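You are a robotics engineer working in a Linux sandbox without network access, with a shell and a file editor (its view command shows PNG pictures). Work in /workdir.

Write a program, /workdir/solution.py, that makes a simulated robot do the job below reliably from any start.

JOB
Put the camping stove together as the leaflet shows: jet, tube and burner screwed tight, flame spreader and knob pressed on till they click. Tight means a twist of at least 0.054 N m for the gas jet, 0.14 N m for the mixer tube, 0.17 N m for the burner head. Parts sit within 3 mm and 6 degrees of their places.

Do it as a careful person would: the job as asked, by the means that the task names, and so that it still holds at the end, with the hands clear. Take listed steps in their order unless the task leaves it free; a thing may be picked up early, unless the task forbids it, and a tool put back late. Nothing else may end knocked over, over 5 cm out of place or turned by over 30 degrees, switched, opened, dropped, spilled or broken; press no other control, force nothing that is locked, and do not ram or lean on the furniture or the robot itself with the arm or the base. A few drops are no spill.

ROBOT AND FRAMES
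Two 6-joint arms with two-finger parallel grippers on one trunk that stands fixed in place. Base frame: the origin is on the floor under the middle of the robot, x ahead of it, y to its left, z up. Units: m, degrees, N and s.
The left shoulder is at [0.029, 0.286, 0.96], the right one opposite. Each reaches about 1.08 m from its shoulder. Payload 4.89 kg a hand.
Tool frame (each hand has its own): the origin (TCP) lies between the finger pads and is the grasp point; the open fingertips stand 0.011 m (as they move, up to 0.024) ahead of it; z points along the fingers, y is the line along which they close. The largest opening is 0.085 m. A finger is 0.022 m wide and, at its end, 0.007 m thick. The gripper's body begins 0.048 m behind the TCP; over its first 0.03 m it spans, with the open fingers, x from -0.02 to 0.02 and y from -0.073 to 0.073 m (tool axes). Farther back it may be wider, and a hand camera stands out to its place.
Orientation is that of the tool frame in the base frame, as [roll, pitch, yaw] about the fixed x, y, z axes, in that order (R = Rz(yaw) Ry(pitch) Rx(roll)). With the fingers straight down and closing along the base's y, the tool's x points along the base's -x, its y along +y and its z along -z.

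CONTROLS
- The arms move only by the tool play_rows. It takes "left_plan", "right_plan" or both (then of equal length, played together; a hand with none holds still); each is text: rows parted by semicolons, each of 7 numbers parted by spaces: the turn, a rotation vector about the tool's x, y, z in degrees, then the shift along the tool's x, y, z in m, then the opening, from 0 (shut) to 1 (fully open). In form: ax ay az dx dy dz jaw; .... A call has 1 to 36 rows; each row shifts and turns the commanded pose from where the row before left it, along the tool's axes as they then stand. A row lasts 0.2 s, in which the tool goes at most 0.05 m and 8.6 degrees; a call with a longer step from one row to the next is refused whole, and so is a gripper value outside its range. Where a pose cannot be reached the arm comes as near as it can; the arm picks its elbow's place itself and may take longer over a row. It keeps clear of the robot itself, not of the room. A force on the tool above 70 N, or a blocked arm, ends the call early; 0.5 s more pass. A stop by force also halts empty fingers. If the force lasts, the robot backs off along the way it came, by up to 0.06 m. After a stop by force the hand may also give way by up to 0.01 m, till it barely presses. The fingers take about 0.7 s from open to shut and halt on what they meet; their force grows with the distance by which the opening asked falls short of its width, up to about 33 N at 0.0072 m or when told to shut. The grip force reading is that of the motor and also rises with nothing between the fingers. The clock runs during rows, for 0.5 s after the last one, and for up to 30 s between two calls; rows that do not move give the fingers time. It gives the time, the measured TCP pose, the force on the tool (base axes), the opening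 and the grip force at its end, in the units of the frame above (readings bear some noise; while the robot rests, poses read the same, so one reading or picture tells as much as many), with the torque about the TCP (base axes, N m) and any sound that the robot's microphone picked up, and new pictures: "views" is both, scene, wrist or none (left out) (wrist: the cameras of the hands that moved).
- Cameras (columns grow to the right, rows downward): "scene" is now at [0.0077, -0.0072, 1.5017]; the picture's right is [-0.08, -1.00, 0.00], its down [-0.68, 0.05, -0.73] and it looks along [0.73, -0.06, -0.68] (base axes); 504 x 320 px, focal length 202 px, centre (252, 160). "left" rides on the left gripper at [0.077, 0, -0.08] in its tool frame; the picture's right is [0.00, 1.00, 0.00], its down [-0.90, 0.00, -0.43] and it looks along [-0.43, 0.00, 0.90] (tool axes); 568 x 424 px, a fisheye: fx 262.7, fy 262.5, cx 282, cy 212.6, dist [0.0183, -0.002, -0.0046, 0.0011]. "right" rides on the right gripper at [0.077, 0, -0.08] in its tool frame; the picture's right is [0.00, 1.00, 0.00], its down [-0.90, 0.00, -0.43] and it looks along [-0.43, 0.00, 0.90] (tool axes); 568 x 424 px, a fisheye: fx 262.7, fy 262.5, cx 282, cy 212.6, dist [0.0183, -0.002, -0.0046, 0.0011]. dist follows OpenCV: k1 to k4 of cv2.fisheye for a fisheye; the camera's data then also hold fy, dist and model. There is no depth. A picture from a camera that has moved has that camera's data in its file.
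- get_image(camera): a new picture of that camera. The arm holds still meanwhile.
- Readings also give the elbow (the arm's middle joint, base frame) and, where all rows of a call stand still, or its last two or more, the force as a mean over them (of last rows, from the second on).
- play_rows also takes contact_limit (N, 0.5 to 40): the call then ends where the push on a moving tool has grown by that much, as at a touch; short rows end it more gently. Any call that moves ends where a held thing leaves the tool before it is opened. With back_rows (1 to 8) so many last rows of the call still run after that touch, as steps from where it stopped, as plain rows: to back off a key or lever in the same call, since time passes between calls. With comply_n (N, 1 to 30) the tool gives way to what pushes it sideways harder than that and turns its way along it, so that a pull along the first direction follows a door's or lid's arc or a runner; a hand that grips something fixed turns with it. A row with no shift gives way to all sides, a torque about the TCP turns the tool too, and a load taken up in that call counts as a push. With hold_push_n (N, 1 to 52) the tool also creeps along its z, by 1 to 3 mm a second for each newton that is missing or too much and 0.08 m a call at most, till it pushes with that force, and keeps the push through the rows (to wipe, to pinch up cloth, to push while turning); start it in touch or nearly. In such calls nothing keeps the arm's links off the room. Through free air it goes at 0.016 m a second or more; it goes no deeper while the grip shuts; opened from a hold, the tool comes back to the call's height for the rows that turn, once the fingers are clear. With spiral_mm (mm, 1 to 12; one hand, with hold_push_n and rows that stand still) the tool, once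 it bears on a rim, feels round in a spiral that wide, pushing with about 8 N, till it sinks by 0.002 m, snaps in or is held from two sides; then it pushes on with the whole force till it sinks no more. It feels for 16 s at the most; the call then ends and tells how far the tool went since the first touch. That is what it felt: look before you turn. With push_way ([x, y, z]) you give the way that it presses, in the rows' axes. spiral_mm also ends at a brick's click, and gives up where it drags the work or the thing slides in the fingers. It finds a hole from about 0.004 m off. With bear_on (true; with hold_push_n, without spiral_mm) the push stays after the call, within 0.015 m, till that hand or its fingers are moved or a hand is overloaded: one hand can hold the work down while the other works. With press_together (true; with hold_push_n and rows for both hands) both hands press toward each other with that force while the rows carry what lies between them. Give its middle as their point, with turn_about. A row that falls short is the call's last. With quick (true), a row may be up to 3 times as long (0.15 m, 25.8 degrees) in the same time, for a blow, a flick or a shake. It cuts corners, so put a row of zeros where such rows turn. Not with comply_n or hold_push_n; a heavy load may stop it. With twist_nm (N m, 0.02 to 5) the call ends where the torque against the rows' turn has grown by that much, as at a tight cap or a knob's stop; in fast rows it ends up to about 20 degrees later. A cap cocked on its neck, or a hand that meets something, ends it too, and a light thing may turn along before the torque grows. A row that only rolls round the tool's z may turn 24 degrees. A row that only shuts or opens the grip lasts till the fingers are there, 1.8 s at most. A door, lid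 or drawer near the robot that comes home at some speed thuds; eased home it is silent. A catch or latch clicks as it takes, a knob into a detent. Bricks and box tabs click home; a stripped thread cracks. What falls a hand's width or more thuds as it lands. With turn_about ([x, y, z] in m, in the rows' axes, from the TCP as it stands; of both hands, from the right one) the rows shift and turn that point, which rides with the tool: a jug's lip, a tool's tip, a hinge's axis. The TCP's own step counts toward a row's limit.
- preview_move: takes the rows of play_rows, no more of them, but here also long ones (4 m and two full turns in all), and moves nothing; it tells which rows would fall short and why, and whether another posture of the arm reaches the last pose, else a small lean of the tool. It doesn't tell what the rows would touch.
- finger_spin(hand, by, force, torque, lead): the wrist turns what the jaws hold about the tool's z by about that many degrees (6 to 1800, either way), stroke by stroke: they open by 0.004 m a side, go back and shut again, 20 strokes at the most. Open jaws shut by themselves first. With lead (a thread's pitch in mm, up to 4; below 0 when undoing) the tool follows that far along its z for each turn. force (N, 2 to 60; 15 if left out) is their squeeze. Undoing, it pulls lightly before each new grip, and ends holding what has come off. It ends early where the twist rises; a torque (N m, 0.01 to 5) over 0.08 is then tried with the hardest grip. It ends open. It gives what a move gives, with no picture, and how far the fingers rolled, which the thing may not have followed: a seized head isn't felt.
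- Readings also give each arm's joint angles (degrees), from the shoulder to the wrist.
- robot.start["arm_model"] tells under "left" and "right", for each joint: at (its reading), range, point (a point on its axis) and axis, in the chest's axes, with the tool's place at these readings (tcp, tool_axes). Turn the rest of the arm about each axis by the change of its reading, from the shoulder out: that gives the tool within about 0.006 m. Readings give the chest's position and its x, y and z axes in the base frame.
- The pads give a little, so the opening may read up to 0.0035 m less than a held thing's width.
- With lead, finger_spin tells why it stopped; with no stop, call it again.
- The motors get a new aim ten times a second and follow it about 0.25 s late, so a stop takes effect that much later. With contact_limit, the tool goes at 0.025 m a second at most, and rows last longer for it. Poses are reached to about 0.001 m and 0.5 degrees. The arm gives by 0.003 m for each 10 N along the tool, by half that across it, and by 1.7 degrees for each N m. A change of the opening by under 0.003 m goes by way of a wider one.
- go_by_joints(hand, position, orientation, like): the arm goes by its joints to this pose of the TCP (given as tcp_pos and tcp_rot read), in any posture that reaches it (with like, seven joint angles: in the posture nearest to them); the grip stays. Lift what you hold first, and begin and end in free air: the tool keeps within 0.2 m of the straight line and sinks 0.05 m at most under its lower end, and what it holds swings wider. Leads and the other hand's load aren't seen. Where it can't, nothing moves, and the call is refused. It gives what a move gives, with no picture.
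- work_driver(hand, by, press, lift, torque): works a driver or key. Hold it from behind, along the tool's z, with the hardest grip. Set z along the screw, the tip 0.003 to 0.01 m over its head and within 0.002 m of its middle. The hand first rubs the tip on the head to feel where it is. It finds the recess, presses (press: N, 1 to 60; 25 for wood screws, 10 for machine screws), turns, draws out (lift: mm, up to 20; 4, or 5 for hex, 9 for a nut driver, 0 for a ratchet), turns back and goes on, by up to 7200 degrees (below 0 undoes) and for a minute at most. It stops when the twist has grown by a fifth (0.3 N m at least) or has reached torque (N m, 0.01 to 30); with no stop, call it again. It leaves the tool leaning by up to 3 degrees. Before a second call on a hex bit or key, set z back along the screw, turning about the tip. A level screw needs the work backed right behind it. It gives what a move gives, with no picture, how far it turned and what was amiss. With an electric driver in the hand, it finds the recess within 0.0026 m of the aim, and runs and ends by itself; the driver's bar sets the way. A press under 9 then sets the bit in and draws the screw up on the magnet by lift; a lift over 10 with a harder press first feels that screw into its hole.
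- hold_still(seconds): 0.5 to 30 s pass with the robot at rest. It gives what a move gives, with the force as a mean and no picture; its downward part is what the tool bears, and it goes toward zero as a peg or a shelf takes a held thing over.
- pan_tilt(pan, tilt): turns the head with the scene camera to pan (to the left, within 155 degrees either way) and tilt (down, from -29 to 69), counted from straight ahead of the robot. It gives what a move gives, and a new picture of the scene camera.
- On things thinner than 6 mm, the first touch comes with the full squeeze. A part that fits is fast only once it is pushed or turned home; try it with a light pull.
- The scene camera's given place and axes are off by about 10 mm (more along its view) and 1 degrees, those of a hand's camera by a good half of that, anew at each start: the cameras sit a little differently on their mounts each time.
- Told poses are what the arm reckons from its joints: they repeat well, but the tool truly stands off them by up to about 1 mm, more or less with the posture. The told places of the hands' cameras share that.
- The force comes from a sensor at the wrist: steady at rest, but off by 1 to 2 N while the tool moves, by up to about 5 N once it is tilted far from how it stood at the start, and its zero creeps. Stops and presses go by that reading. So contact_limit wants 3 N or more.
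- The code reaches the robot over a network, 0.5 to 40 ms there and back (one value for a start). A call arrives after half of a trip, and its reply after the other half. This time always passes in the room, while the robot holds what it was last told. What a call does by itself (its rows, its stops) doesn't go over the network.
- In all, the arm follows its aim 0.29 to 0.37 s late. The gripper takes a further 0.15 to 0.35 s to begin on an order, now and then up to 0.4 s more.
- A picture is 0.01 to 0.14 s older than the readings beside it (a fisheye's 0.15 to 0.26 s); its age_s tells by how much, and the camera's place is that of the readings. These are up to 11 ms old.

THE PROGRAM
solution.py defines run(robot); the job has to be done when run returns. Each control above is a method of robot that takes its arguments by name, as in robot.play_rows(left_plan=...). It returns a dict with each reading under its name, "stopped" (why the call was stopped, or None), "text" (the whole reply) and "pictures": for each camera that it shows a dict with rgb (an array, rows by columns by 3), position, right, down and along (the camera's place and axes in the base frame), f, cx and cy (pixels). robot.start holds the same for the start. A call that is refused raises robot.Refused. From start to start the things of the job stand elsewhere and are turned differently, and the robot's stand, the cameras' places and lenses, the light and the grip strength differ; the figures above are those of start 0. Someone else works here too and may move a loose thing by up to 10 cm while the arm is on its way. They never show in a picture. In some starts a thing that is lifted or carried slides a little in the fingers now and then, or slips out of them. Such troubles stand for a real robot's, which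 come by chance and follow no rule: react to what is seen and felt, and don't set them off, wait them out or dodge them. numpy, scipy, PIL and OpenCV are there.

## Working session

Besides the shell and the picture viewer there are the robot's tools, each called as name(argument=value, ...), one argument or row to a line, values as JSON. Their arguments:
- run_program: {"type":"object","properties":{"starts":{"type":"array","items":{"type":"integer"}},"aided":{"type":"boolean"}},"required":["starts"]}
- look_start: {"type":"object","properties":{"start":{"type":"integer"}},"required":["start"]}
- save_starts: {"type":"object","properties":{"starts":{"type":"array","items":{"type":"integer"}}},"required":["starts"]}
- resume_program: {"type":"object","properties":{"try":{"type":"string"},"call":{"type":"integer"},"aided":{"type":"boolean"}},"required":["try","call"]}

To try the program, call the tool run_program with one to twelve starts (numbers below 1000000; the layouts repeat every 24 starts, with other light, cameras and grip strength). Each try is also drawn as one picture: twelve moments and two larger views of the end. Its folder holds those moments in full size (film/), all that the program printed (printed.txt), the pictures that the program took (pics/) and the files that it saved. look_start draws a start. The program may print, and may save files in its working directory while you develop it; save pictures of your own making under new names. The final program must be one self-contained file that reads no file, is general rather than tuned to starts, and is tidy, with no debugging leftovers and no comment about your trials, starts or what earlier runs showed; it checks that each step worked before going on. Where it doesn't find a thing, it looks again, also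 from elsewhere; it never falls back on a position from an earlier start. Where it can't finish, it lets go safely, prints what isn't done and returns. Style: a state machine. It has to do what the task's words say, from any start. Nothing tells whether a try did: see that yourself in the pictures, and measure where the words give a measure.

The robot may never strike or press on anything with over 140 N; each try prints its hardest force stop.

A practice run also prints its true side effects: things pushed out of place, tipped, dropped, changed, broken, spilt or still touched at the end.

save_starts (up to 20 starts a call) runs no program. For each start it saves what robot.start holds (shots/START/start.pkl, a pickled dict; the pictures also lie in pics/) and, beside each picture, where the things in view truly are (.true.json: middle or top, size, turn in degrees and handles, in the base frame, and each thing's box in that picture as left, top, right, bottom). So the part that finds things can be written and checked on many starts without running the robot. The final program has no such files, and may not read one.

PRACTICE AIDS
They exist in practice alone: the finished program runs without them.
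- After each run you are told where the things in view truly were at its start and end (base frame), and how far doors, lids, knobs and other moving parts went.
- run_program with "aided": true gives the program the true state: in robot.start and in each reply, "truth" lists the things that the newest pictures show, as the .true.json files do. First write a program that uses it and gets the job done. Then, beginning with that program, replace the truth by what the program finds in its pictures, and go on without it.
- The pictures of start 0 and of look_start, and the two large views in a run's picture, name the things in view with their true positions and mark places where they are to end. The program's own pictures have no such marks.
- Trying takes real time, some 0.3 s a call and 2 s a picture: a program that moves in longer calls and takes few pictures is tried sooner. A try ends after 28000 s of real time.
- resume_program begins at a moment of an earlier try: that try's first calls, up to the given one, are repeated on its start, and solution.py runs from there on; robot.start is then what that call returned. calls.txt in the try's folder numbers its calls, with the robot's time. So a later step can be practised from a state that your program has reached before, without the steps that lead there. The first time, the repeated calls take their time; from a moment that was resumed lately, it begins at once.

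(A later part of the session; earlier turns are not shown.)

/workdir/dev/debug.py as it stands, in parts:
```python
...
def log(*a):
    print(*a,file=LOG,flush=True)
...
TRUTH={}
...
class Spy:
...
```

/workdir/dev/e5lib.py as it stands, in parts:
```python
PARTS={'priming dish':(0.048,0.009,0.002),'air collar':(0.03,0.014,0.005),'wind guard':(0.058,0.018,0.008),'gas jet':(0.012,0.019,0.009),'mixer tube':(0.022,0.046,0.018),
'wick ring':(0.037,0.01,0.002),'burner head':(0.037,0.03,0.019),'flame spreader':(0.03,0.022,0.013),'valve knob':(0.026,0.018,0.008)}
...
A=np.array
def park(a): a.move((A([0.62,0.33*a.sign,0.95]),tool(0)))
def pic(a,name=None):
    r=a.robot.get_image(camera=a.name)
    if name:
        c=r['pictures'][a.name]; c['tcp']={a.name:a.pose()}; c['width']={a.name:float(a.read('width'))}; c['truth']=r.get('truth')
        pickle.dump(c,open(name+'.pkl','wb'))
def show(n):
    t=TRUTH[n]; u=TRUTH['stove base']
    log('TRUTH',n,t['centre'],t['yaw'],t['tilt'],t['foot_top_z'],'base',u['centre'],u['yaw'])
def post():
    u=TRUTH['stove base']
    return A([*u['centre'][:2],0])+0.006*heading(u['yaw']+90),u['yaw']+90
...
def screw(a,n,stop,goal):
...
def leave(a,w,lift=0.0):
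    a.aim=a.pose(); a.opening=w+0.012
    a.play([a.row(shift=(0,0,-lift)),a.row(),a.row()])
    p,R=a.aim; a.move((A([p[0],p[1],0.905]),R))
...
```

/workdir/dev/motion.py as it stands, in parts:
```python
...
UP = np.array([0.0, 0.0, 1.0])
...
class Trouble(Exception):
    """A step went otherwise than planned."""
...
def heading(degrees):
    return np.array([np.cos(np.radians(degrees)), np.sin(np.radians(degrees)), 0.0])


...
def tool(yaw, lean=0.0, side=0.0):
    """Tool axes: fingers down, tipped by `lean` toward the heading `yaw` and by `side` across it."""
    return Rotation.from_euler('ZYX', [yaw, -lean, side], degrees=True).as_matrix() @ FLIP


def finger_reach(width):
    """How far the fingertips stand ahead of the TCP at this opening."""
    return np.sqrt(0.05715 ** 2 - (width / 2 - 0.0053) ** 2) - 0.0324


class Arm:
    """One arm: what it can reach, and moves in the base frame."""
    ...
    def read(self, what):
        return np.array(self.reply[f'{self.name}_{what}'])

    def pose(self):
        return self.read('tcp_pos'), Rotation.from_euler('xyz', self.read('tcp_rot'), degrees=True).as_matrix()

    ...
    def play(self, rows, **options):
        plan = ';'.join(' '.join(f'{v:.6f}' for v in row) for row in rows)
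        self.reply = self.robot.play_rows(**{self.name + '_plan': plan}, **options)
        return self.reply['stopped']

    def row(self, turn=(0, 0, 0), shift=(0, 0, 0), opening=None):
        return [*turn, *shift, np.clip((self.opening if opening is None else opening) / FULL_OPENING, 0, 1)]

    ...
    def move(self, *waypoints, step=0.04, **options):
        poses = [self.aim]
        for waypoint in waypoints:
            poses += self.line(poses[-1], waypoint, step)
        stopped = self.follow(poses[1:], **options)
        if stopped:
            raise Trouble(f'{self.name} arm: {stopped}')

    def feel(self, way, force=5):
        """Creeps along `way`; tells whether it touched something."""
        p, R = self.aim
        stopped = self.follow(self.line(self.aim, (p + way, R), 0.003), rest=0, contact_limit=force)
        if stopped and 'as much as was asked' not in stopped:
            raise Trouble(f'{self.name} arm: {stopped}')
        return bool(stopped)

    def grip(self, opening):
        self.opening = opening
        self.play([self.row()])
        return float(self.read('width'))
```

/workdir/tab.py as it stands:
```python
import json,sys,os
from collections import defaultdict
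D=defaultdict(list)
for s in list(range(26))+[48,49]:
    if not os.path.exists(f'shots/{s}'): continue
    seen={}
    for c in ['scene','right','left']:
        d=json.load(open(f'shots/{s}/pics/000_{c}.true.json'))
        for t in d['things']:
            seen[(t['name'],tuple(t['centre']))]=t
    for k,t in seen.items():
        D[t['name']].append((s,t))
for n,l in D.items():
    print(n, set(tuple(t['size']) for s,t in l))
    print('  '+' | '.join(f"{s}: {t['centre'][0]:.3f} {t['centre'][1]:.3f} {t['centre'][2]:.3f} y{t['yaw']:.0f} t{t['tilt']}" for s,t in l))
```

View /tmp/a.png

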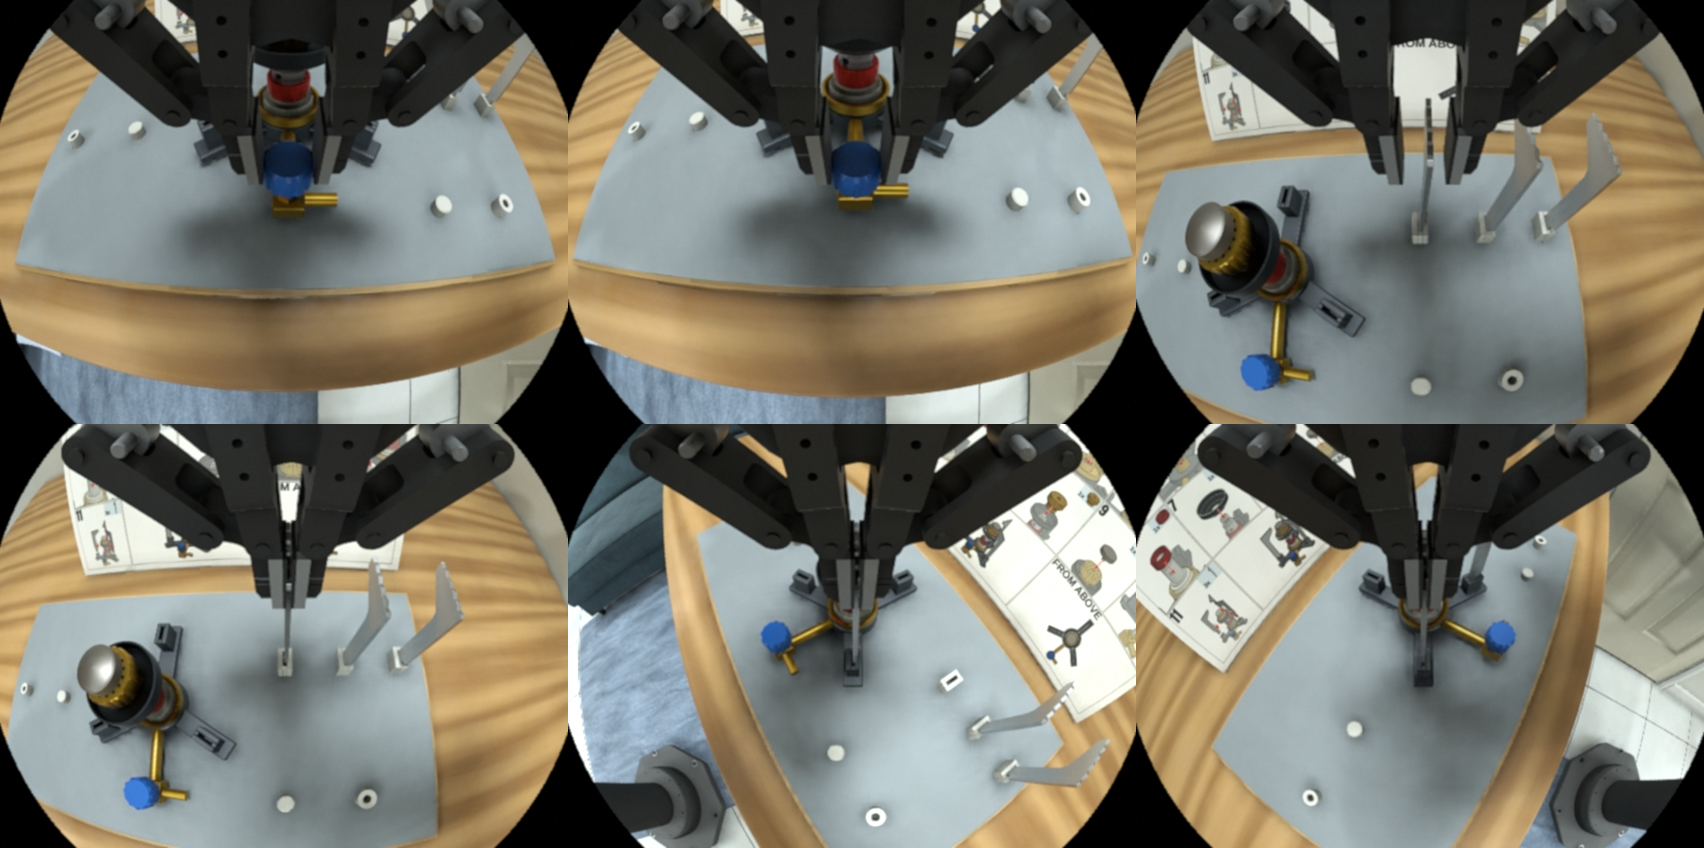

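```bash
cd /workdir; python3 tab.py 2>/dev/null | head -60 | cut -c1-260
```

```text
pot support {(0.044, 0.003, 0.108)}
  0: 0.882 -0.211 0.805 y180 t1 | 0: 0.882 -0.263 0.805 y180 t1 | 0: 0.882 -0.315 0.805 y180 t1 | 1: 0.882 -0.213 0.805 y180 t1 | 1: 0.882 -0.265 0.805 y180 t1 | 2: 0.932 -0.261 0.805 y-180 t2 | 2: 0.932 -0.313 0.805 y-180 t2 | 3: 0.932 -0.061 0.805 y180 t1 | 
priming dish {(0.048, 0.048, 0.009)}
  0: 0.793 0.156 0.753 y67 t24 | 1: 0.685 -0.106 0.752 y0 t21 | 2: 0.887 0.059 0.755 y180 t0 | 3: 0.734 0.003 0.752 y-94 t20 | 4: 0.752 0.049 0.755 y-98 t0 | 5: 0.733 0.032 0.752 y170 t19 | 6: 0.840 0.329 0.744 y-170 t0 | 7: 0.821 0.287 0.744 y-158 t0 | 8: 0.8
wick ring {(0.037, 0.037, 0.01)}
  0: 0.670 -0.133 0.745 y20 t0 | 1: 0.681 0.072 0.751 y-178 t21 | 2: 0.716 -0.105 0.745 y-145 t0 | 3: 0.733 0.238 0.751 y-48 t23 | 4: 0.946 0.335 0.745 y109 t0 | 5: 0.940 0.256 0.753 y9 t31 | 6: 0.675 0.200 0.745 y-70 t0 | 7: 0.930 0.068 0.756 y-135 t0 | 8: 0.
air collar {(0.03, 0.03, 0.014)}
  0: 0.690 0.171 0.747 y141 t0 | 1: 0.858 0.210 0.753 y-164 t31 | 2: 0.713 0.044 0.747 y73 t0 | 3: 0.718 0.117 0.747 y11 t0 | 4: 1.032 0.258 0.747 y-162 t0 | 5: 0.991 0.058 0.758 y-117 t0 | 6: 0.688 0.137 0.754 y-83 t39 | 7: 0.672 0.096 0.747 y-101 t0 | 8: 0.9
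wind guard {(0.058, 0.058, 0.018)}
  0: 0.900 0.025 0.760 y-90 t0 | 1: 0.917 0.131 0.760 y-160 t0 | 2: 0.727 -0.023 0.755 y106 t18 | 3: 0.937 0.353 0.749 y166 t0 | 4: 0.739 0.154 0.758 y-147 t30 | 5: 0.735 0.200 0.756 y-110 t25 | 6: 0.805 0.164 0.760 y103 t0 | 7: 0.892 0.173 0.760 y-52 t0 | 8: 
gas jet {(0.014, 0.012, 0.019)}
  0: 0.963 0.158 0.749 y46 t0 | 1: 0.711 0.239 0.749 y54 t0 | 2: 0.990 0.060 0.760 y151 t0 | 3: 0.784 0.275 0.760 y-175 t0 | 4: 0.990 0.177 0.760 y63 t0 | 5: 0.747 -0.076 0.760 y97 t0 | 6: 0.854 0.257 0.749 y51 t0 | 7: 0.799 0.244 0.746 y50 t90 | 8: 0.863 0.05
mixer tube {(0.028, 0.028, 0.046)}
  0: 0.908 0.096 0.774 y-161 t0 | 1: 0.679 0.000 0.763 y34 t0 | 2: 0.855 -0.266 0.774 y-106 t0 | 3: 0.987 0.101 0.774 y-9 t0 | 4: 0.731 -0.140 0.763 y118 t0 | 5: 0.831 0.190 0.774 y143 t0 | 6: 0.768 0.289 0.751 y-32 t96 | 7: 0.862 0.089 0.774 y135 t0 | 8: 0.70
burner head {(0.038, 0.038, 0.03)}
  0: 0.704 -0.329 0.766 y-50 t0 | 1: 0.783 -0.169 0.766 y-143 t0 | 2: 0.727 -0.322 0.755 y-10 t0 | 3: 0.796 -0.226 0.757 y-120 t67 | 4: 0.718 -0.047 0.755 y-31 t0 | 5: 0.779 -0.133 0.766 y-95 t0 | 6: 0.704 -0.149 0.766 y159 t0 | 7: 0.755 0.089 0.766 y-41 t0 | 
flame spreader {(0.03, 0.03, 0.022)}
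  0: 0.794 -0.411 0.751 y-36 t0 | 1: 0.733 -0.261 0.762 y-12 t0 | 2: 0.824 -0.389 0.751 y140 t0 | 3: 0.946 -0.233 0.751 y-57 t0 | 4: 0.764 -0.219 0.762 y-169 t0 | 5: 0.722 -0.242 0.754 y97 t90 | 6: 0.798 -0.287 0.751 y142 t0 | 7: 0.700 -0.041 0.762 y55 t0 | 8:
valve knob {(0.026, 0.026, 0.018)}
  0: 0.942 -0.360 0.754 y-176 t41 | 1: 0.681 -0.216 0.749 y-116 t0 | 2: 1.003 -0.189 0.760 y-164 t0 | 3: 0.871 -0.087 0.760 y13 t0 | 4: 0.873 -0.110 0.760 y2 t0 | 5: 0.988 -0.272 0.749 y151 t0 | 6: 0.824 -0.187 0.760 y89 t0 | 7: 0.854 -0.357 0.749 y-8 t0 | 8: 
stove base {(0.141, 0.164, 0.038)}
  0: 0.824 -0.100 0.770 y-90 t0 | 5: 0.874 0.000 0.770 y-90 t0 | 6: 0.824 0.000 0.770 y-90 t0 | 7: 0.824 -0.050 0.770 y-90 t0 | 9: 0.824 0.000 0.770 y-90 t0 | 10: 0.774 -0.100 0.770 y-90 t0 | 11: 0.824 -0.100 0.770 y-90 t0 | 12: 0.824 -0.050 0.770 y-90 t0 | 14
stove kit board {(0.5, 0.26, 0.029)}
  5: 0.875 0.000 0.754 y-90 t0 | 6: 0.825 0.000 0.754 y-90 t0 | 9: 0.825 0.000 0.754 y-90 t0 | 10: 0.775 -0.100 0.754 y-90 t0 | 11: 0.825 -0.100 0.754 y-90 t0 | 12: 0.825 -0.050 0.754 y-90 t0 | 14: 0.775 0.000 0.754 y-90 t0 | 17: 0.875 -0.050 0.754 y-90 t0 | 1
```

```bash
cd /workdir; cat > dev/e7.py <<'E'
import time
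SEAT={'priming dish':0.772,'wick ring':0.778,'gas jet':0.786,'mixer tube':0.7855,'air collar':0.79,'wind guard':0.82,'burner head':0.821,'flame spreader':0.841,'valve knob':0.7805}
RIM={'priming dish':0.789,'wick ring':0.789,'gas jet':0.789,'mixer tube':0.803,'air collar':0.828,'wind guard':0.828,'burner head':0.83,'flame spreader':0.846,'valve knob':0.785}
def strip(a,n):
    for i in range(40):
        a.play([a.row((0,0,5))]+[a.row()]*2,hold_push_n=35)
        if 'heard' in a.reply['text'] or abs(a.read('wrist_torque')[2])>0.9: break
    pic(a); show(n)
def peck(arms,n,way,hard):
    log('==',n)
    w,hh,gz=PARTS[n]; p=A(TRUTH[n]['centre'])
    a=arms['left' if p[1]>0 else 'right']; off=gz+finger_reach(w); R=tool(0)
    a.opening=w+0.02
    a.move((A([p[0],p[1],0.91]),R)); pic(a); p=A(TRUTH[n]['centre']); z0=p[2]-hh/2
    a.move((A([p[0],p[1],z0+off+0.015]),R))
    a.move((A([p[0],p[1],z0+off]),R),step=0.008)
    got=a.grip(w-0.004 if n=='wick ring' else 0)
    if got<w-0.0038: raise Trouble('missed')
    P,yaw=post()
    if n=='valve knob': P=P-0.078*heading(yaw)
    a.move((A([p[0],p[1],0.91]),R),(P+0.91*UP,R),(P+(RIM[n]+0.005+off)*UP,R))
    pic(a); show(n)
    for d in (4,3,2.3,1.6,1.0,0):
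        P,yaw=post()
        if n=='valve knob': P=P-0.078*heading(yaw)
        a.move((P+(RIM[n]+0.003+off)*UP+way*d/1000,R))
        a.feel(-0.055*UP); foot=a.pose()[0][2]-off; pic(a); show(n); log('offset',d,'foot',round(foot,4),a.pose()[0]-P)
        if foot<SEAT[n]: break
        a.move((a.pose()[0]+(RIM[n]+0.003-foot)*UP,R))
    lift=0
    if n=='gas jet': screw(a,n,0.05,0.10); lift=0.004
    if n=='mixer tube': screw(a,n,0.08,0.22); lift=0.004
    if n=='burner head': screw(a,n,0.08,0.26); lift=0.004
    if lift and hard: strip(a,n); lift=0.012
    leave(a,w,lift); pic(a); show(n)
    park(a)
def run(robot):
    robot=Spy(robot); log(time.time())
    arms={h:Arm(robot,h) for h in ('left','right')}
    for a in arms.values(): park(a); pic(a)
    hard=abs(TRUTH['stove base']['centre'][1])<0.02
    for n in ('priming dish','wick ring','gas jet','mixer tube','air collar','wind guard','burner head','flame spreader','valve knob'):
        try: peck(arms,n,A([0,1,0]) if hard else A([1,0,0]),hard)
        except Trouble as e:
            log('TROUBLE',e)
            for a in arms.values():
                a.aim=a.pose(); leave(a,0.06); park(a)
    log(time.time())
E
cat dev/motion.py dev/debug.py dev/e5lib.py dev/e7.py > solution.py
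```

```text
(no output)
```

run_program(
  starts=[11,19],
  aided=true,
)

```text
start 11: the program ran to its end; ended at 340 s after 204 calls; force stops 0; side effects: none; picture: runs/014_start11/film.png
truly, at the start (base frame, m): pot support middle [0.882, -0.211, 0.805], turned 180.0 degrees; pot support middle [0.882, -0.263, 0.805], turned 180.0 degrees; pot support middle [0.882, -0.315, 0.805], turned 180.0 degrees; priming dish middle [0.721, 0.027, 0.755], turned 136.0 degrees; wick ring middle [0.675, -0.123, 0.745], turned 138.0 degrees; air collar middle [0.834, 0.067, 0.758], turned 0.0 degrees; wind guard middle [0.9, 0.025, 0.76], turned -90.0 degrees; gas jet middle [0.748, 0.181, 0.749], turned 30.0 degrees; mixer tube middle [0.846, 0.183, 0.763], turned -51.0 degrees; burner head middle [0.804, -0.214, 0.766], turned 26.0 degrees; flame spreader middle [0.811, -0.393, 0.751], turned 154.0 degrees; valve knob middle [0.721, -0.344, 0.76], turned 107.0 degrees; stove base middle [0.824, -0.1, 0.77], turned -90.0 degrees; stove kit board middle [0.825, -0.1, 0.754], turned -90.0 degrees
truly, at the end (base frame, m): pot support middle [0.882, -0.212, 0.805], turned 180.0 degrees; pot support middle [0.882, -0.264, 0.805], turned 180.0 degrees; pot support middle [0.882, -0.316, 0.805], turned 180.0 degrees; priming dish middle [0.791, -0.082, 0.769], turned 117.0 degrees; wick ring middle [0.829, -0.1, 0.772], turned 153.0 degrees; air collar middle [0.831, -0.052, 0.761], turned 30.0 degrees; wind guard middle [0.9, 0.025, 0.76], turned -90.0 degrees; gas jet middle [0.899, -0.028, 0.757], turned -121.0 degrees; mixer tube middle [0.831, -0.052, 0.774], turned -56.0 degrees; burner head middle [0.83, -0.099, 0.796], turned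 -90.0 degrees; flame spreader middle [0.835, -0.097, 0.822], turned 154.0 degrees; valve knob middle [0.752, -0.099, 0.783], turned 106.0 degrees; stove base middle [0.824, -0.099, 0.77], turned -90.0 degrees; stove kit board middle [0.825, -0.1, 0.754], turned -90.0 degrees

start 19: the program ran to its end; ended at 541 s after 419 calls; force stops 0; side effects: none; picture: runs/014_start19/film.png
truly, at the start (base frame, m): pot support middle [0.882, -0.111, 0.805], turned 180.0 degrees; pot support middle [0.882, -0.163, 0.805], turned 180.0 degrees; pot support middle [0.882, -0.215, 0.805], turned 180.0 degrees; priming dish middle [0.886, 0.167, 0.755], turned -125.0 degrees; wick ring middle [0.64, -0.121, 0.745], turned -24.0 degrees; air collar middle [0.673, 0.147, 0.747], turned -22.0 degrees; wind guard middle [0.932, 0.279, 0.749], turned -47.0 degrees; gas jet middle [0.724, 0.175, 0.76], turned -13.0 degrees; mixer tube middle [0.701, 0.074, 0.774], turned 54.0 degrees; burner head middle [0.786, -0.122, 0.766], turned -132.0 degrees; flame spreader middle [0.821, -0.295, 0.751], turned 95.0 degrees; valve knob middle [0.736, -0.196, 0.76], turned 81.0 degrees; stove base middle [0.824, 0.0, 0.77], turned -90.0 degrees; stove kit board middle [0.825, 0.0, 0.754], turned -90.0 degrees
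truly, at the end (base frame, m): pot support middle [0.883, -0.113, 0.805], turned 180.0 degrees; pot support middle [0.882, -0.165, 0.805], turned 180.0 degrees; pot support middle [0.882, -0.217, 0.805], turned 180.0 degrees; priming dish middle [0.831, 0.007, 0.771], turned -125.0 degrees; wick ring middle [0.831, 0.007, 0.774], turned -22.0 degrees; air collar middle [0.831, 0.008, 0.791], turned -22.0 degrees; wind guard middle [0.831, 0.008, 0.822], turned -48.0 degrees; mixer tube middle [0.831, 0.008, 0.804], turned 53.0 degrees; burner head middle [0.831, 0.008, 0.83], turned 143.0 degrees; flame spreader middle [0.832, 0.007, 0.848], turned 102.0 degrees; valve knob middle [0.753, 0.007, 0.784], turned 74.0 degrees; stove base middle [0.825, 0.007, 0.77], turned -89.0 degrees; stove kit board middle [0.826, -0.001, 0.754], turned -90.0 degrees
```

```bash
cd /workdir; for d in $(ls -d runs/* | tail -2); do echo $d; head -1 $d/log.txt; tail -1 $d/log.txt; grep -E '^==|offset|TROUBLE|heard' $d/log.txt | cut -c1-200; done
```

```text
runs/014_start11
1798055428.8184702
1798055892.6238732
== priming dish
TROUBLE left arm: out of reach
== wick ring
offset 4 foot 0.7789 [4.400e-03 4.000e-04 8.041e-01]
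offset 3 foot 0.7696 [ 3.100e-03 -3.000e-04  7.948e-01]
== gas jet
TROUBLE left arm: out of reach
#41 L 61.0  p=0.8206,-0.0709,0.9109 r=-179.7,0.1,-180.0 F=0.1,-0.1,-0.9 Tz=0.0 w=0.0716 g=0.0  heard: thud
== mixer tube
TROUBLE left arm: out of reach
#53 L 82.5  p=0.8316,-0.0524,0.9099 r=180.0,0.2,180.0 F=0.3,0.1,0.0 Tz=0.0 w=0.072 g=0.0  heard: thud
== air collar
TROUBLE left arm: out of reach
#65 L 102.9  p=0.8303,-0.0567,0.9074 r=-179.5,0.0,-179.9 F=0.5,0.3,0.0 Tz=0.01 w=0.072 g=0.2  heard: thud
== wind guard
TROUBLE left arm: out of reach
== burner head
offset 4 foot 0.7883 [ 4.700e-03 -8.000e-04  8.305e-01]
== flame spreader
offset 4 foot 0.8091 [4.70e-03 5.00e-04 8.46e-01]
== valve knob
offset 4 foot 0.7863 [3.100e-03 2.000e-04 8.185e-01]
offset 3 foot 0.7866 [3.200e-03 3.000e-04 8.188e-01]
offset 2.3 foot 0.7839 [ 1.000e-03 -4.000e-04  8.161e-01]
offset 1.6 foot 0.7855 [2.000e-03 4.000e-04 8.177e-01]
offset 1.0 foot 0.7845 [ 1.100e-03 -2.000e-04  8.167e-01]
#199 R 333.9 contact=5 p=0.7526,-0.0994,0.8067 r=-179.9,0.3,179.9 F=-0.1,1.1,0.8 Tz=0.05 w=0.0252 g=30.7 stopped in row 8 (right hand): TOUCH heard: snap
offset 0 foot 0.7745 [ 6.000e-04 -4.000e-04  8.067e-01]
runs/014_start19
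1798055428.8455892
1798056440.2190251
== priming dish
offset 4 foot 0.7805 [-4.000e-04  3.100e-03  8.041e-01]
offset 3 foot 0.7804 [6.00e-04 2.80e-03 8.04e-01]
offset 2.3 foot 0.7807 [-2.000e-04  2.900e-03  8.043e-01]
offset 1.6 foot 0.7666 [-7.000e-04  8.000e-04  7.902e-01]
== wick ring
offset 4 foot 0.781 [-3.000e-04  3.700e-03  8.062e-01]
offset 3 foot 0.7797 [5.000e-04 2.900e-03 8.049e-01]
offset 2.3 foot 0.7797 [9.13829062e-07 2.39528556e-03 8.04900000e-01]
offset 1.6 foot 0.7736 [-9.90861709e-05  8.95285561e-04  7.98800000e-01]
== gas jet
offset 4 foot 0.7894 [1.00913829e-04 4.59528556e-03 8.23100000e-01]
offset 3 foot 0.7891 [3.00913829e-04 2.79528556e-03 8.22800000e-01]
offset 2.3 foot 0.7893 [4.00913829e-04 2.69528556e-03 8.23000000e-01]
offset 1.6 foot 0.7857 [-5.99086171e-04  8.95285561e-04  8.19400000e-01]
== mixer tube
offset 4 foot 0.7995 [3.00913829e-04 4.29528556e-03 8.42000000e-01]
offset 3 foot 0.7861 [-3.99086171e-04  2.39528556e-03  8.28600000e-01]
offset 2.3 foot 0.7839 [0.00090091 0.00179529 0.8264    ]
== air collar
offset 4 foot 0.8121 [-1.99086171e-04  3.99528556e-03  8.41000000e-01]
offset 3 foot 0.812 [3.03655038e-04 3.29060302e-03 8.40900000e-01]
offset 2.3 foot 0.8123 [6.03655038e-04 2.19060302e-03 8.41200000e-01]
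offset 1.6 foot 0.8123 [-0.00099634  0.0021906   0.8412    ]
offset 1.0 foot 0.7829 [3.65503789e-06 4.90603020e-04 8.11800000e-01]
== wind guard
offset 4 foot 0.8302 [1.03655038e-04 3.09060302e-03 8.57800000e-01]
offset 3 foot 0.8301 [2.03655038e-04 3.09060302e-03 8.57700000e-01]
offset 2.3 foot 0.83 [2.03655038e-04 2.49060302e-03 8.57600000e-01]
offset 1.6 foot 0.816 [1.03655038e-04 3.90603020e-04 8.43600000e-01]
== burner head
offset 4 foot 0.8275 [-1.96344962e-04  3.89060302e-03  8.69700000e-01]
offset 3 foot 0.8275 [2.03655038e-04 2.89060302e-03 8.69700000e-01]
offset 2.3 foot 0.8253 [3.03655038e-04 1.29060302e-03 8.67500000e-01]
offset 1.6 foot 0.8263 [5.03655038e-04 1.59060302e-03 8.68500000e-01]
offset 1.0 foot 0.8248 [4.03655038e-04 1.09060302e-03 8.67000000e-01]
offset 0 foot 0.8186 [-1.96344962e-04  3.90603020e-04  8.60800000e-01]
TROUBLE right arm: stopped in row 3 (right hand): the held thing left the tool; the commanded pose is now the measured one
== flame spreader
offset 4 foot 0.8444 [4.00913829e-04 3.99528556e-03 8.81300000e-01]
offset 3 foot 0.8443 [5.00913829e-04 2.99528556e-03 8.81200000e-01]
offset 2.3 foot 0.8445 [-4.99086171e-04  2.39528556e-03  8.81400000e-01]
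offset 1.6 foot 0.8431 [5.00913829e-04 1.29528556e-03 8.80000000e-01]
offset 1.0 foot 0.8432 [3.00913829e-04 9.95285561e-04 8.80100000e-01]
offset 0 foot 0.8426 [3.00913829e-04 3.95285561e-04 8.79500000e-01]
== valve knob
offset 4 foot 0.7882 [-5.10965949e-04  2.05657326e-03  8.20400000e-01]
offset 3 foot 0.7887 [-2.10965949e-04  2.65657326e-03  8.20900000e-01]
offset 2.3 foot 0.7877 [-2.10965949e-04  2.05657326e-03  8.19900000e-01]
offset 1.6 foot 0.7884 [4.89034051e-04 2.15657326e-03 8.20600000e-01]
offset 1.0 foot 0.7878 [1.89034051e-04 1.45657326e-03 8.20000000e-01]
offset 0 foot 0.7879 [8.90340513e-05 5.65732635e-05 8.20100000e-01]
```

```bash
cd /workdir; d=runs/014_start19; grep -E 'hold_pu|TRUTH|^==' $d/log.txt | awk '/== gas jet/,/== air collar/' | sed -E 's/p=[^ ]* //; s/ g=.*//' | cut -c1-130 | awk 'NR%1==0' | head -150
```

```text
== gas jet
TRUTH gas jet [0.83, 0.004, 0.804] -1.0 0 [0.794, 0.813] base [0.824, 0.003, 0.77] -89.0
TRUTH gas jet [0.83, 0.008, 0.798] -1.0 0 [0.789, 0.808] base [0.824, 0.003, 0.77] -89.0
TRUTH gas jet [0.83, 0.006, 0.798] -1.0 0 [0.789, 0.808] base [0.824, 0.003, 0.77] -89.0
TRUTH gas jet [0.83, 0.006, 0.798] -1.0 0 [0.789, 0.808] base [0.824, 0.003, 0.77] -89.0
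TRUTH gas jet [0.829, 0.004, 0.795] -1.0 0 [0.785, 0.804] base [0.823, 0.004, 0.77] -89.0
#79 L 94.1 hold_pu=4 twist_n=0.05 r=-180.0,0.1,0.4 F=-3.5,0.4,4.5 Tz=0.04 w=0.0119
#82 L 105.7 hold_pu=4 twist_n=0.05 r=-179.9,0.1,0.3 F=-1.2,-0.2,2.9 Tz=0.02 w=0.0119
#85 L 115.3 hold_pu=4 twist_n=0.05 r=-179.9,-0.2,0.4 F=0.1,0.7,5.4 Tz=0.02 w=0.0119
#88 L 125.3 hold_pu=4 twist_n=0.05 r=-179.9,-0.2,6.5 F=0.3,0.5,0.5 Tz=-0.07 w=0.0119
#89 L 126.6 hold_pu=10 r=180.0,-0.3,4.3 F=-2.4,1.2,12.2 Tz=0.09 w=0.0119
#90 L 127.9 hold_pu=10 r=179.9,-0.4,1.2 F=-2.4,1.9,10.5 Tz=0.06 w=0.0119
#91 L 129.1 hold_pu=10 r=179.9,-0.5,-1.7 F=-3.2,1.6,10.6 Tz=0.1 w=0.0119
#92 L 130.4 hold_pu=10 r=-179.9,-0.4,-4.6 F=-2.7,1.2,9.8 Tz=0.27 w=0.0122
TRUTH gas jet [0.83, 0.004, 0.792] -2.0 0 [0.783, 0.802] base [0.824, 0.004, 0.77] -89.0
#94 L 131.7 hold_pu=35 r=-179.9,-0.8,-9.5 F=-3.9,2.2,23.1 Tz=0.24 w=0.0129
#95 L 132.9 hold_pu=35 r=-179.9,-0.7,-14.5 F=-5.5,3.6,34.4 Tz=0.28 w=0.0133
#96 L 133.8 hold_pu=35 r=-179.6,-0.8,-14.6 F=-3.1,3.4,34.1 Tz=0.25 w=0.0133
#97 L 134.6 hold_pu=35 r=-179.6,-0.7,-14.6 F=-4.1,5.8,34.4 Tz=0.23 w=0.0133
#98 L 135.5 hold_pu=35 r=-179.6,-0.7,-14.6 F=-4.2,6.0,34.2 Tz=0.2 w=0.0133
#99 L 136.3 hold_pu=35 r=-179.6,-0.8,-14.7 F=-3.9,6.1,34.4 Tz=0.2 w=0.0133
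#100 L 137.2 hold_pu=35 r=-179.6,-0.8,-14.7 F=-3.8,5.8,34.5 Tz=0.21 w=0.0133
#101 L 138.0 hold_pu=35 r=-179.6,-0.8,-14.7 F=-3.7,5.9,34.4 Tz=0.18 w=0.0133
#102 L 138.9 hold_pu=35 r=-179.6,-0.8,-14.7 F=-3.8,5.7,34.3 Tz=0.2 w=0.0133
#103 L 139.7 hold_pu=35 r=-179.6,-0.8,-14.7 F=-3.8,5.5,34.7 Tz=0.2 w=0.0133
#104 L 140.6 hold_pu=35 r=-179.6,-0.8,-14.7 F=-3.6,5.1,34.4 Tz=0.2 w=0.0133
#105 L 141.4 hold_pu=35 r=-179.6,-0.8,-14.7 F=-3.5,5.4,34.4 Tz=0.18 w=0.0133
#106 L 142.3 hold_pu=35 r=-179.5,-0.8,-14.7 F=-3.2,5.5,34.4 Tz=0.17 w=0.0133
#107 L 143.2 hold_pu=35 r=-179.5,-0.8,-14.7 F=-3.2,5.1,34.2 Tz=0.18 w=0.0133
#108 L 144.0 hold_pu=35 r=-179.5,-0.8,-14.7 F=-2.9,5.2,34.4 Tz=0.17 w=0.0133
#109 L 144.9 hold_pu=35 r=-179.5,-0.8,-14.7 F=-3.2,4.9,34.4 Tz=0.16 w=0.0133
#110 L 145.7 hold_pu=35 r=-179.5,-0.8,-14.7 F=-3.3,4.9,34.1 Tz=0.17 w=0.0133
#111 L 146.6 hold_pu=35 r=-179.5,-0.8,-14.7 F=-2.9,4.8,34.2 Tz=0.15 w=0.0133
#112 L 147.4 hold_pu=35 r=-179.5,-0.8,-14.7 F=-2.8,4.7,34.3 Tz=0.15 w=0.0133
#113 L 148.3 hold_pu=35 r=-179.5,-0.8,-14.7 F=-2.7,4.8,33.9 Tz=0.15 w=0.0133
#114 L 149.1 hold_pu=35 r=-179.5,-0.8,-14.7 F=-2.8,4.6,33.7 Tz=0.16 w=0.0133
#115 L 150.0 hold_pu=35 r=-179.5,-0.8,-14.7 F=-2.7,4.5,34.1 Tz=0.16 w=0.0133
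#116 L 150.8 hold_pu=35 r=-179.5,-0.8,-14.8 F=-2.6,4.4,33.9 Tz=0.15 w=0.0133
#117 L 151.7 hold_pu=35 r=-179.6,-0.8,-14.8 F=-2.4,4.4,33.9 Tz=0.14 w=0.0133
#118 L 152.6 hold_pu=35 r=-179.6,-0.8,-14.8 F=-2.5,4.6,33.8 Tz=0.16 w=0.0133
#119 L 153.4 hold_pu=35 r=-179.6,-0.9,-14.8 F=-2.6,4.5,33.8 Tz=0.13 w=0.0133
#120 L 154.3 hold_pu=35 r=-179.6,-0.9,-14.8 F=-2.4,4.3,33.8 Tz=0.14 w=0.0133
#121 L 155.1 hold_pu=35 r=-179.6,-0.9,-14.8 F=-2.4,4.4,34.0 Tz=0.15 w=0.0133
#122 L 156.0 hold_pu=35 r=-179.6,-0.9,-14.8 F=-2.2,4.3,33.8 Tz=0.15 w=0.0133
#123 L 156.8 hold_pu=35 r=-179.6,-0.9,-14.8 F=-2.2,4.1,33.6 Tz=0.14 w=0.0133
#124 L 157.7 hold_pu=35 r=-179.6,-0.9,-14.8 F=-2.1,4.3,33.9 Tz=0.13 w=0.0133
#125 L 158.5 hold_pu=35 r=-179.6,-0.9,-14.8 F=-2.1,4.0,33.5 Tz=0.14 w=0.0133
#126 L 159.4 hold_pu=35 r=-179.6,-0.9,-14.8 F=-2.1,4.1,33.8 Tz=0.14 w=0.0133
#127 L 160.2 hold_pu=35 r=-179.6,-0.9,-14.8 F=-2.1,4.1,33.7 Tz=0.13 w=0.0133
#128 L 161.1 hold_pu=35 r=-179.6,-0.9,-14.8 F=-2.4,3.8,33.6 Tz=0.13 w=0.0133
#129 L 161.9 hold_pu=35 r=-179.6,-0.9,-14.8 F=-2.1,3.9,33.8 Tz=0.14 w=0.0133
#130 L 162.8 hold_pu=35 r=-179.6,-0.9,-14.8 F=-2.3,3.9,33.7 Tz=0.13 w=0.0133
#131 L 163.7 hold_pu=35 r=-179.6,-0.9,-14.8 F=-2.2,3.9,33.9 Tz=0.16 w=0.0133
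#132 L 164.5 hold_pu=35 r=-179.6,-0.9,-14.8 F=-2.1,3.7,33.8 Tz=0.15 w=0.0133
#133 L 165.4 hold_pu=35 r=-179.6,-0.9,-14.8 F=-2.3,3.7,33.7 Tz=0.15 w=0.0133
TRUTH gas jet [0.831, 0.003, 0.792] -2.0 0 [0.783, 0.802] base [0.825, 0.003, 0.77] -89.0
TRUTH gas jet [0.831, 0.003, 0.792] -2.0 0 [0.783, 0.802] base [0.825, 0.003, 0.77] -89.0
== mixer tube
TRUTH mixer tube [0.831, 0.004, 0.83] 54.0 0 [0.807, 0.853] base [0.825, 0.003, 0.77] -89.0
TRUTH mixer tube [0.831, 0.008, 0.823] 54.0 0 [0.799, 0.846] base [0.825, 0.003, 0.77] -89.0
TRUTH mixer tube [0.831, 0.005, 0.809] 55.0 0 [0.786, 0.832] base [0.824, 0.005, 0.77] -89.0
TRUTH mixer tube [0.831, 0.007, 0.807] 54.0 0 [0.784, 0.83] base [0.825, 0.007, 0.77] -89.0
#157 L 203.2 hold_pu=4 twist_n=0.08 r=179.9,-0.3,0.9 F=3.1,-0.3,3.4 Tz=0.05 w=0.0218
#160 L 213.4 hold_pu=4 twist_n=0.08 r=179.9,-0.2,0.7 F=0.1,0.6,5.2 Tz=0.03 w=0.0218
#163 L 223.3 hold_pu=4 twist_n=0.08 r=179.9,-0.2,1.0 F=1.0,0.4,4.1 Tz=0.06 w=0.0218
#166 L 233.9 hold_pu=4 twist_n=0.08 r=179.9,-0.2,19.9 F=0.2,0.1,1.0 Tz=-0.08 w=0.0218
#167 L 235.2 hold_pu=10 r=179.9,-0.2,17.6 F=-1.5,1.1,10.3 Tz=0.21 w=0.0218
#168 L 236.4 hold_pu=10 r=179.9,-0.3,14.7 F=-1.6,0.8,10.4 Tz=0.21 w=0.0218
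#169 L 237.7 hold_pu=10 r=179.9,-0.3,11.9 F=-1.2,1.0,10.8 Tz=0.27 w=0.0218
TRUTH mixer tube [0.831, 0.007, 0.804] 60.0 0 [0.781, 0.827] base [0.825, 0.007, 0.77] -89.0
#171 L 238.9 hold_pu=35 r=179.8,-0.7,7.0 F=-7.9,4.1,33.1 Tz=0.28 w=0.0218
#172 L 240.2 hold_pu=35 r=179.4,-0.6,1.7 F=-7.5,4.6,34.2 Tz=0.25 w=0.0218
#173 L 241.4 hold_pu=35 r=-180.0,-0.7,-3.2 F=-5.1,3.4,34.0 Tz=0.18 w=0.0221
#174 L 242.7 hold_pu=35 r=179.9,-0.7,-8.9 F=0.7,1.1,17.8 Tz=-0.15 w=0.0218
#175 L 243.9 hold_pu=35 r=-179.9,-0.9,-13.8 F=-1.2,1.3,30.1 Tz=-0.02 w=0.0211
#176 L 244.8 hold_pu=35 r=-179.8,-0.9,-14.7 F=-0.1,2.8,24.7 Tz=0.03 w=0.0211
#177 L 245.7 hold_pu=35 r=-179.8,-0.9,-14.7 F=-0.3,3.0,24.3 Tz=0.03 w=0.0211
#178 L 246.5 hold_pu=35 r=-179.8,-0.9,-14.7 F=0.1,3.0,24.5 Tz=0.03 w=0.0211
#179 L 247.4 hold_pu=35 r=-179.8,-0.9,-14.7 F=-0.2,2.7,24.4 Tz=0.03 w=0.0211
#180 L 248.2 hold_pu=35 r=-179.8,-0.9,-14.7 F=0.0,2.8,24.1 Tz=0.04 w=0.0211
#181 L 249.1 hold_pu=35 r=-179.8,-0.9,-14.7 F=0.1,2.5,24.4 Tz=0.02 w=0.0211
#182 L 249.9 hold_pu=35 r=-179.8,-0.9,-14.7 F=0.0,2.7,24.5 Tz=0.01 w=0.0211
#183 L 250.8 hold_pu=35 r=-179.8,-0.9,-14.7 F=-0.1,2.7,24.5 Tz=0.01 w=0.0211
#184 L 251.6 hold_pu=35 r=-179.8,-0.9,-14.7 F=-0.1,2.8,24.3 Tz=0.01 w=0.0211
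#185 L 252.5 hold_pu=35 r=-179.8,-0.9,-14.7 F=-0.2,2.5,24.3 Tz=0.02 w=0.0211
#186 L 253.3 hold_pu=35 r=-179.8,-0.9,-14.7 F=-0.1,2.6,24.5 Tz=0.02 w=0.0211
#187 L 254.2 hold_pu=35 r=-179.8,-0.9,-14.7 F=0.2,2.4,24.5 Tz=0.04 w=0.0211
#188 L 255.1 hold_pu=35 r=-179.8,-0.9,-14.7 F=0.1,2.6,24.3 Tz=0.04 w=0.0211
#189 L 255.9 hold_pu=35 r=-179.8,-0.9,-14.7 F=-0.3,2.3,24.6 Tz=0.03 w=0.0211
#190 L 256.8 hold_pu=35 r=-179.8,-0.9,-14.7 F=2.6,2.8,24.0 Tz=0.0 w=0.0211
#191 L 257.6 hold_pu=35 r=-179.8,-0.9,-14.8 F=2.4,2.6,24.2 Tz=-0.02 w=0.0211
#192 L 258.5 hold_pu=35 r=-179.8,-1.0,-14.8 F=2.1,2.7,24.3 Tz=-0.02 w=0.0211
#193 L 259.3 hold_pu=35 r=-179.8,-1.0,-14.7 F=1.9,3.2,24.2 Tz=-0.02 w=0.0211
#194 L 260.2 hold_pu=35 r=-179.8,-1.0,-14.7 F=2.1,2.8,24.0 Tz=0.02 w=0.0211
#195 L 261.0 hold_pu=35 r=-179.8,-1.0,-14.7 F=1.8,2.9,23.8 Tz=0.03 w=0.0211
#196 L 261.9 hold_pu=35 r=-179.8,-1.0,-14.7 F=1.8,2.5,23.7 Tz=0.03 w=0.0211
#197 L 262.7 hold_pu=35 r=-179.8,-1.0,-14.7 F=1.2,2.8,24.3 Tz=0.03 w=0.0211
#198 L 263.6 hold_pu=35 r=-179.8,-1.0,-14.7 F=1.6,2.9,23.5 Tz=0.03 w=0.0211
#199 L 264.4 hold_pu=35 r=-179.8,-1.0,-14.7 F=1.6,2.8,23.7 Tz=0.03 w=0.0211
#200 L 265.3 hold_pu=35 r=-179.8,-1.0,-14.7 F=1.8,2.7,23.8 Tz=0.05 w=0.0211
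#201 L 266.2 hold_pu=35 r=-179.8,-1.0,-14.7 F=1.4,2.6,23.8 Tz=0.05 w=0.0211
#202 L 267.0 hold_pu=35 r=-179.8,-1.0,-14.7 F=2.0,2.2,24.0 Tz=0.06 w=0.0211
#203 L 267.9 hold_pu=35 r=-179.8,-1.0,-14.6 F=1.7,2.2,23.6 Tz=0.05 w=0.0211
#204 L 268.7 hold_pu=35 r=-179.8,-1.0,-14.7 F=1.9,2.4,23.4 Tz=0.05 w=0.0211
#205 L 269.6 hold_pu=35 r=-179.8,-1.0,-14.7 F=1.5,2.4,23.5 Tz=0.04 w=0.0211
#206 L 270.4 hold_pu=35 r=-179.8,-1.0,-14.7 F=1.7,2.1,23.6 Tz=0.05 w=0.0211
#207 L 271.3 hold_pu=35 r=-179.8,-1.0,-14.7 F=1.5,2.2,23.5 Tz=0.05 w=0.0211
#208 L 272.1 hold_pu=35 r=-179.8,-1.0,-14.7 F=1.5,2.3,23.3 Tz=0.05 w=0.0211
#209 L 273.0 hold_pu=35 r=-179.8,-1.0,-14.7 F=1.8,2.3,23.8 Tz=0.06 w=0.0211
#210 L 273.8 hold_pu=35 r=-179.8,-1.0,-14.7 F=1.1,2.5,23.8 Tz=0.03 w=0.0211
TRUTH mixer tube [0.831, 0.006, 0.804] 54.0 0 [0.781, 0.827] base [0.825, 0.006, 0.77] -89.0
TRUTH mixer tube [0.831, 0.006, 0.804] 54.0 0 [0.781, 0.827] base [0.825, 0.006, 0.77] -89.0
== air collar
```

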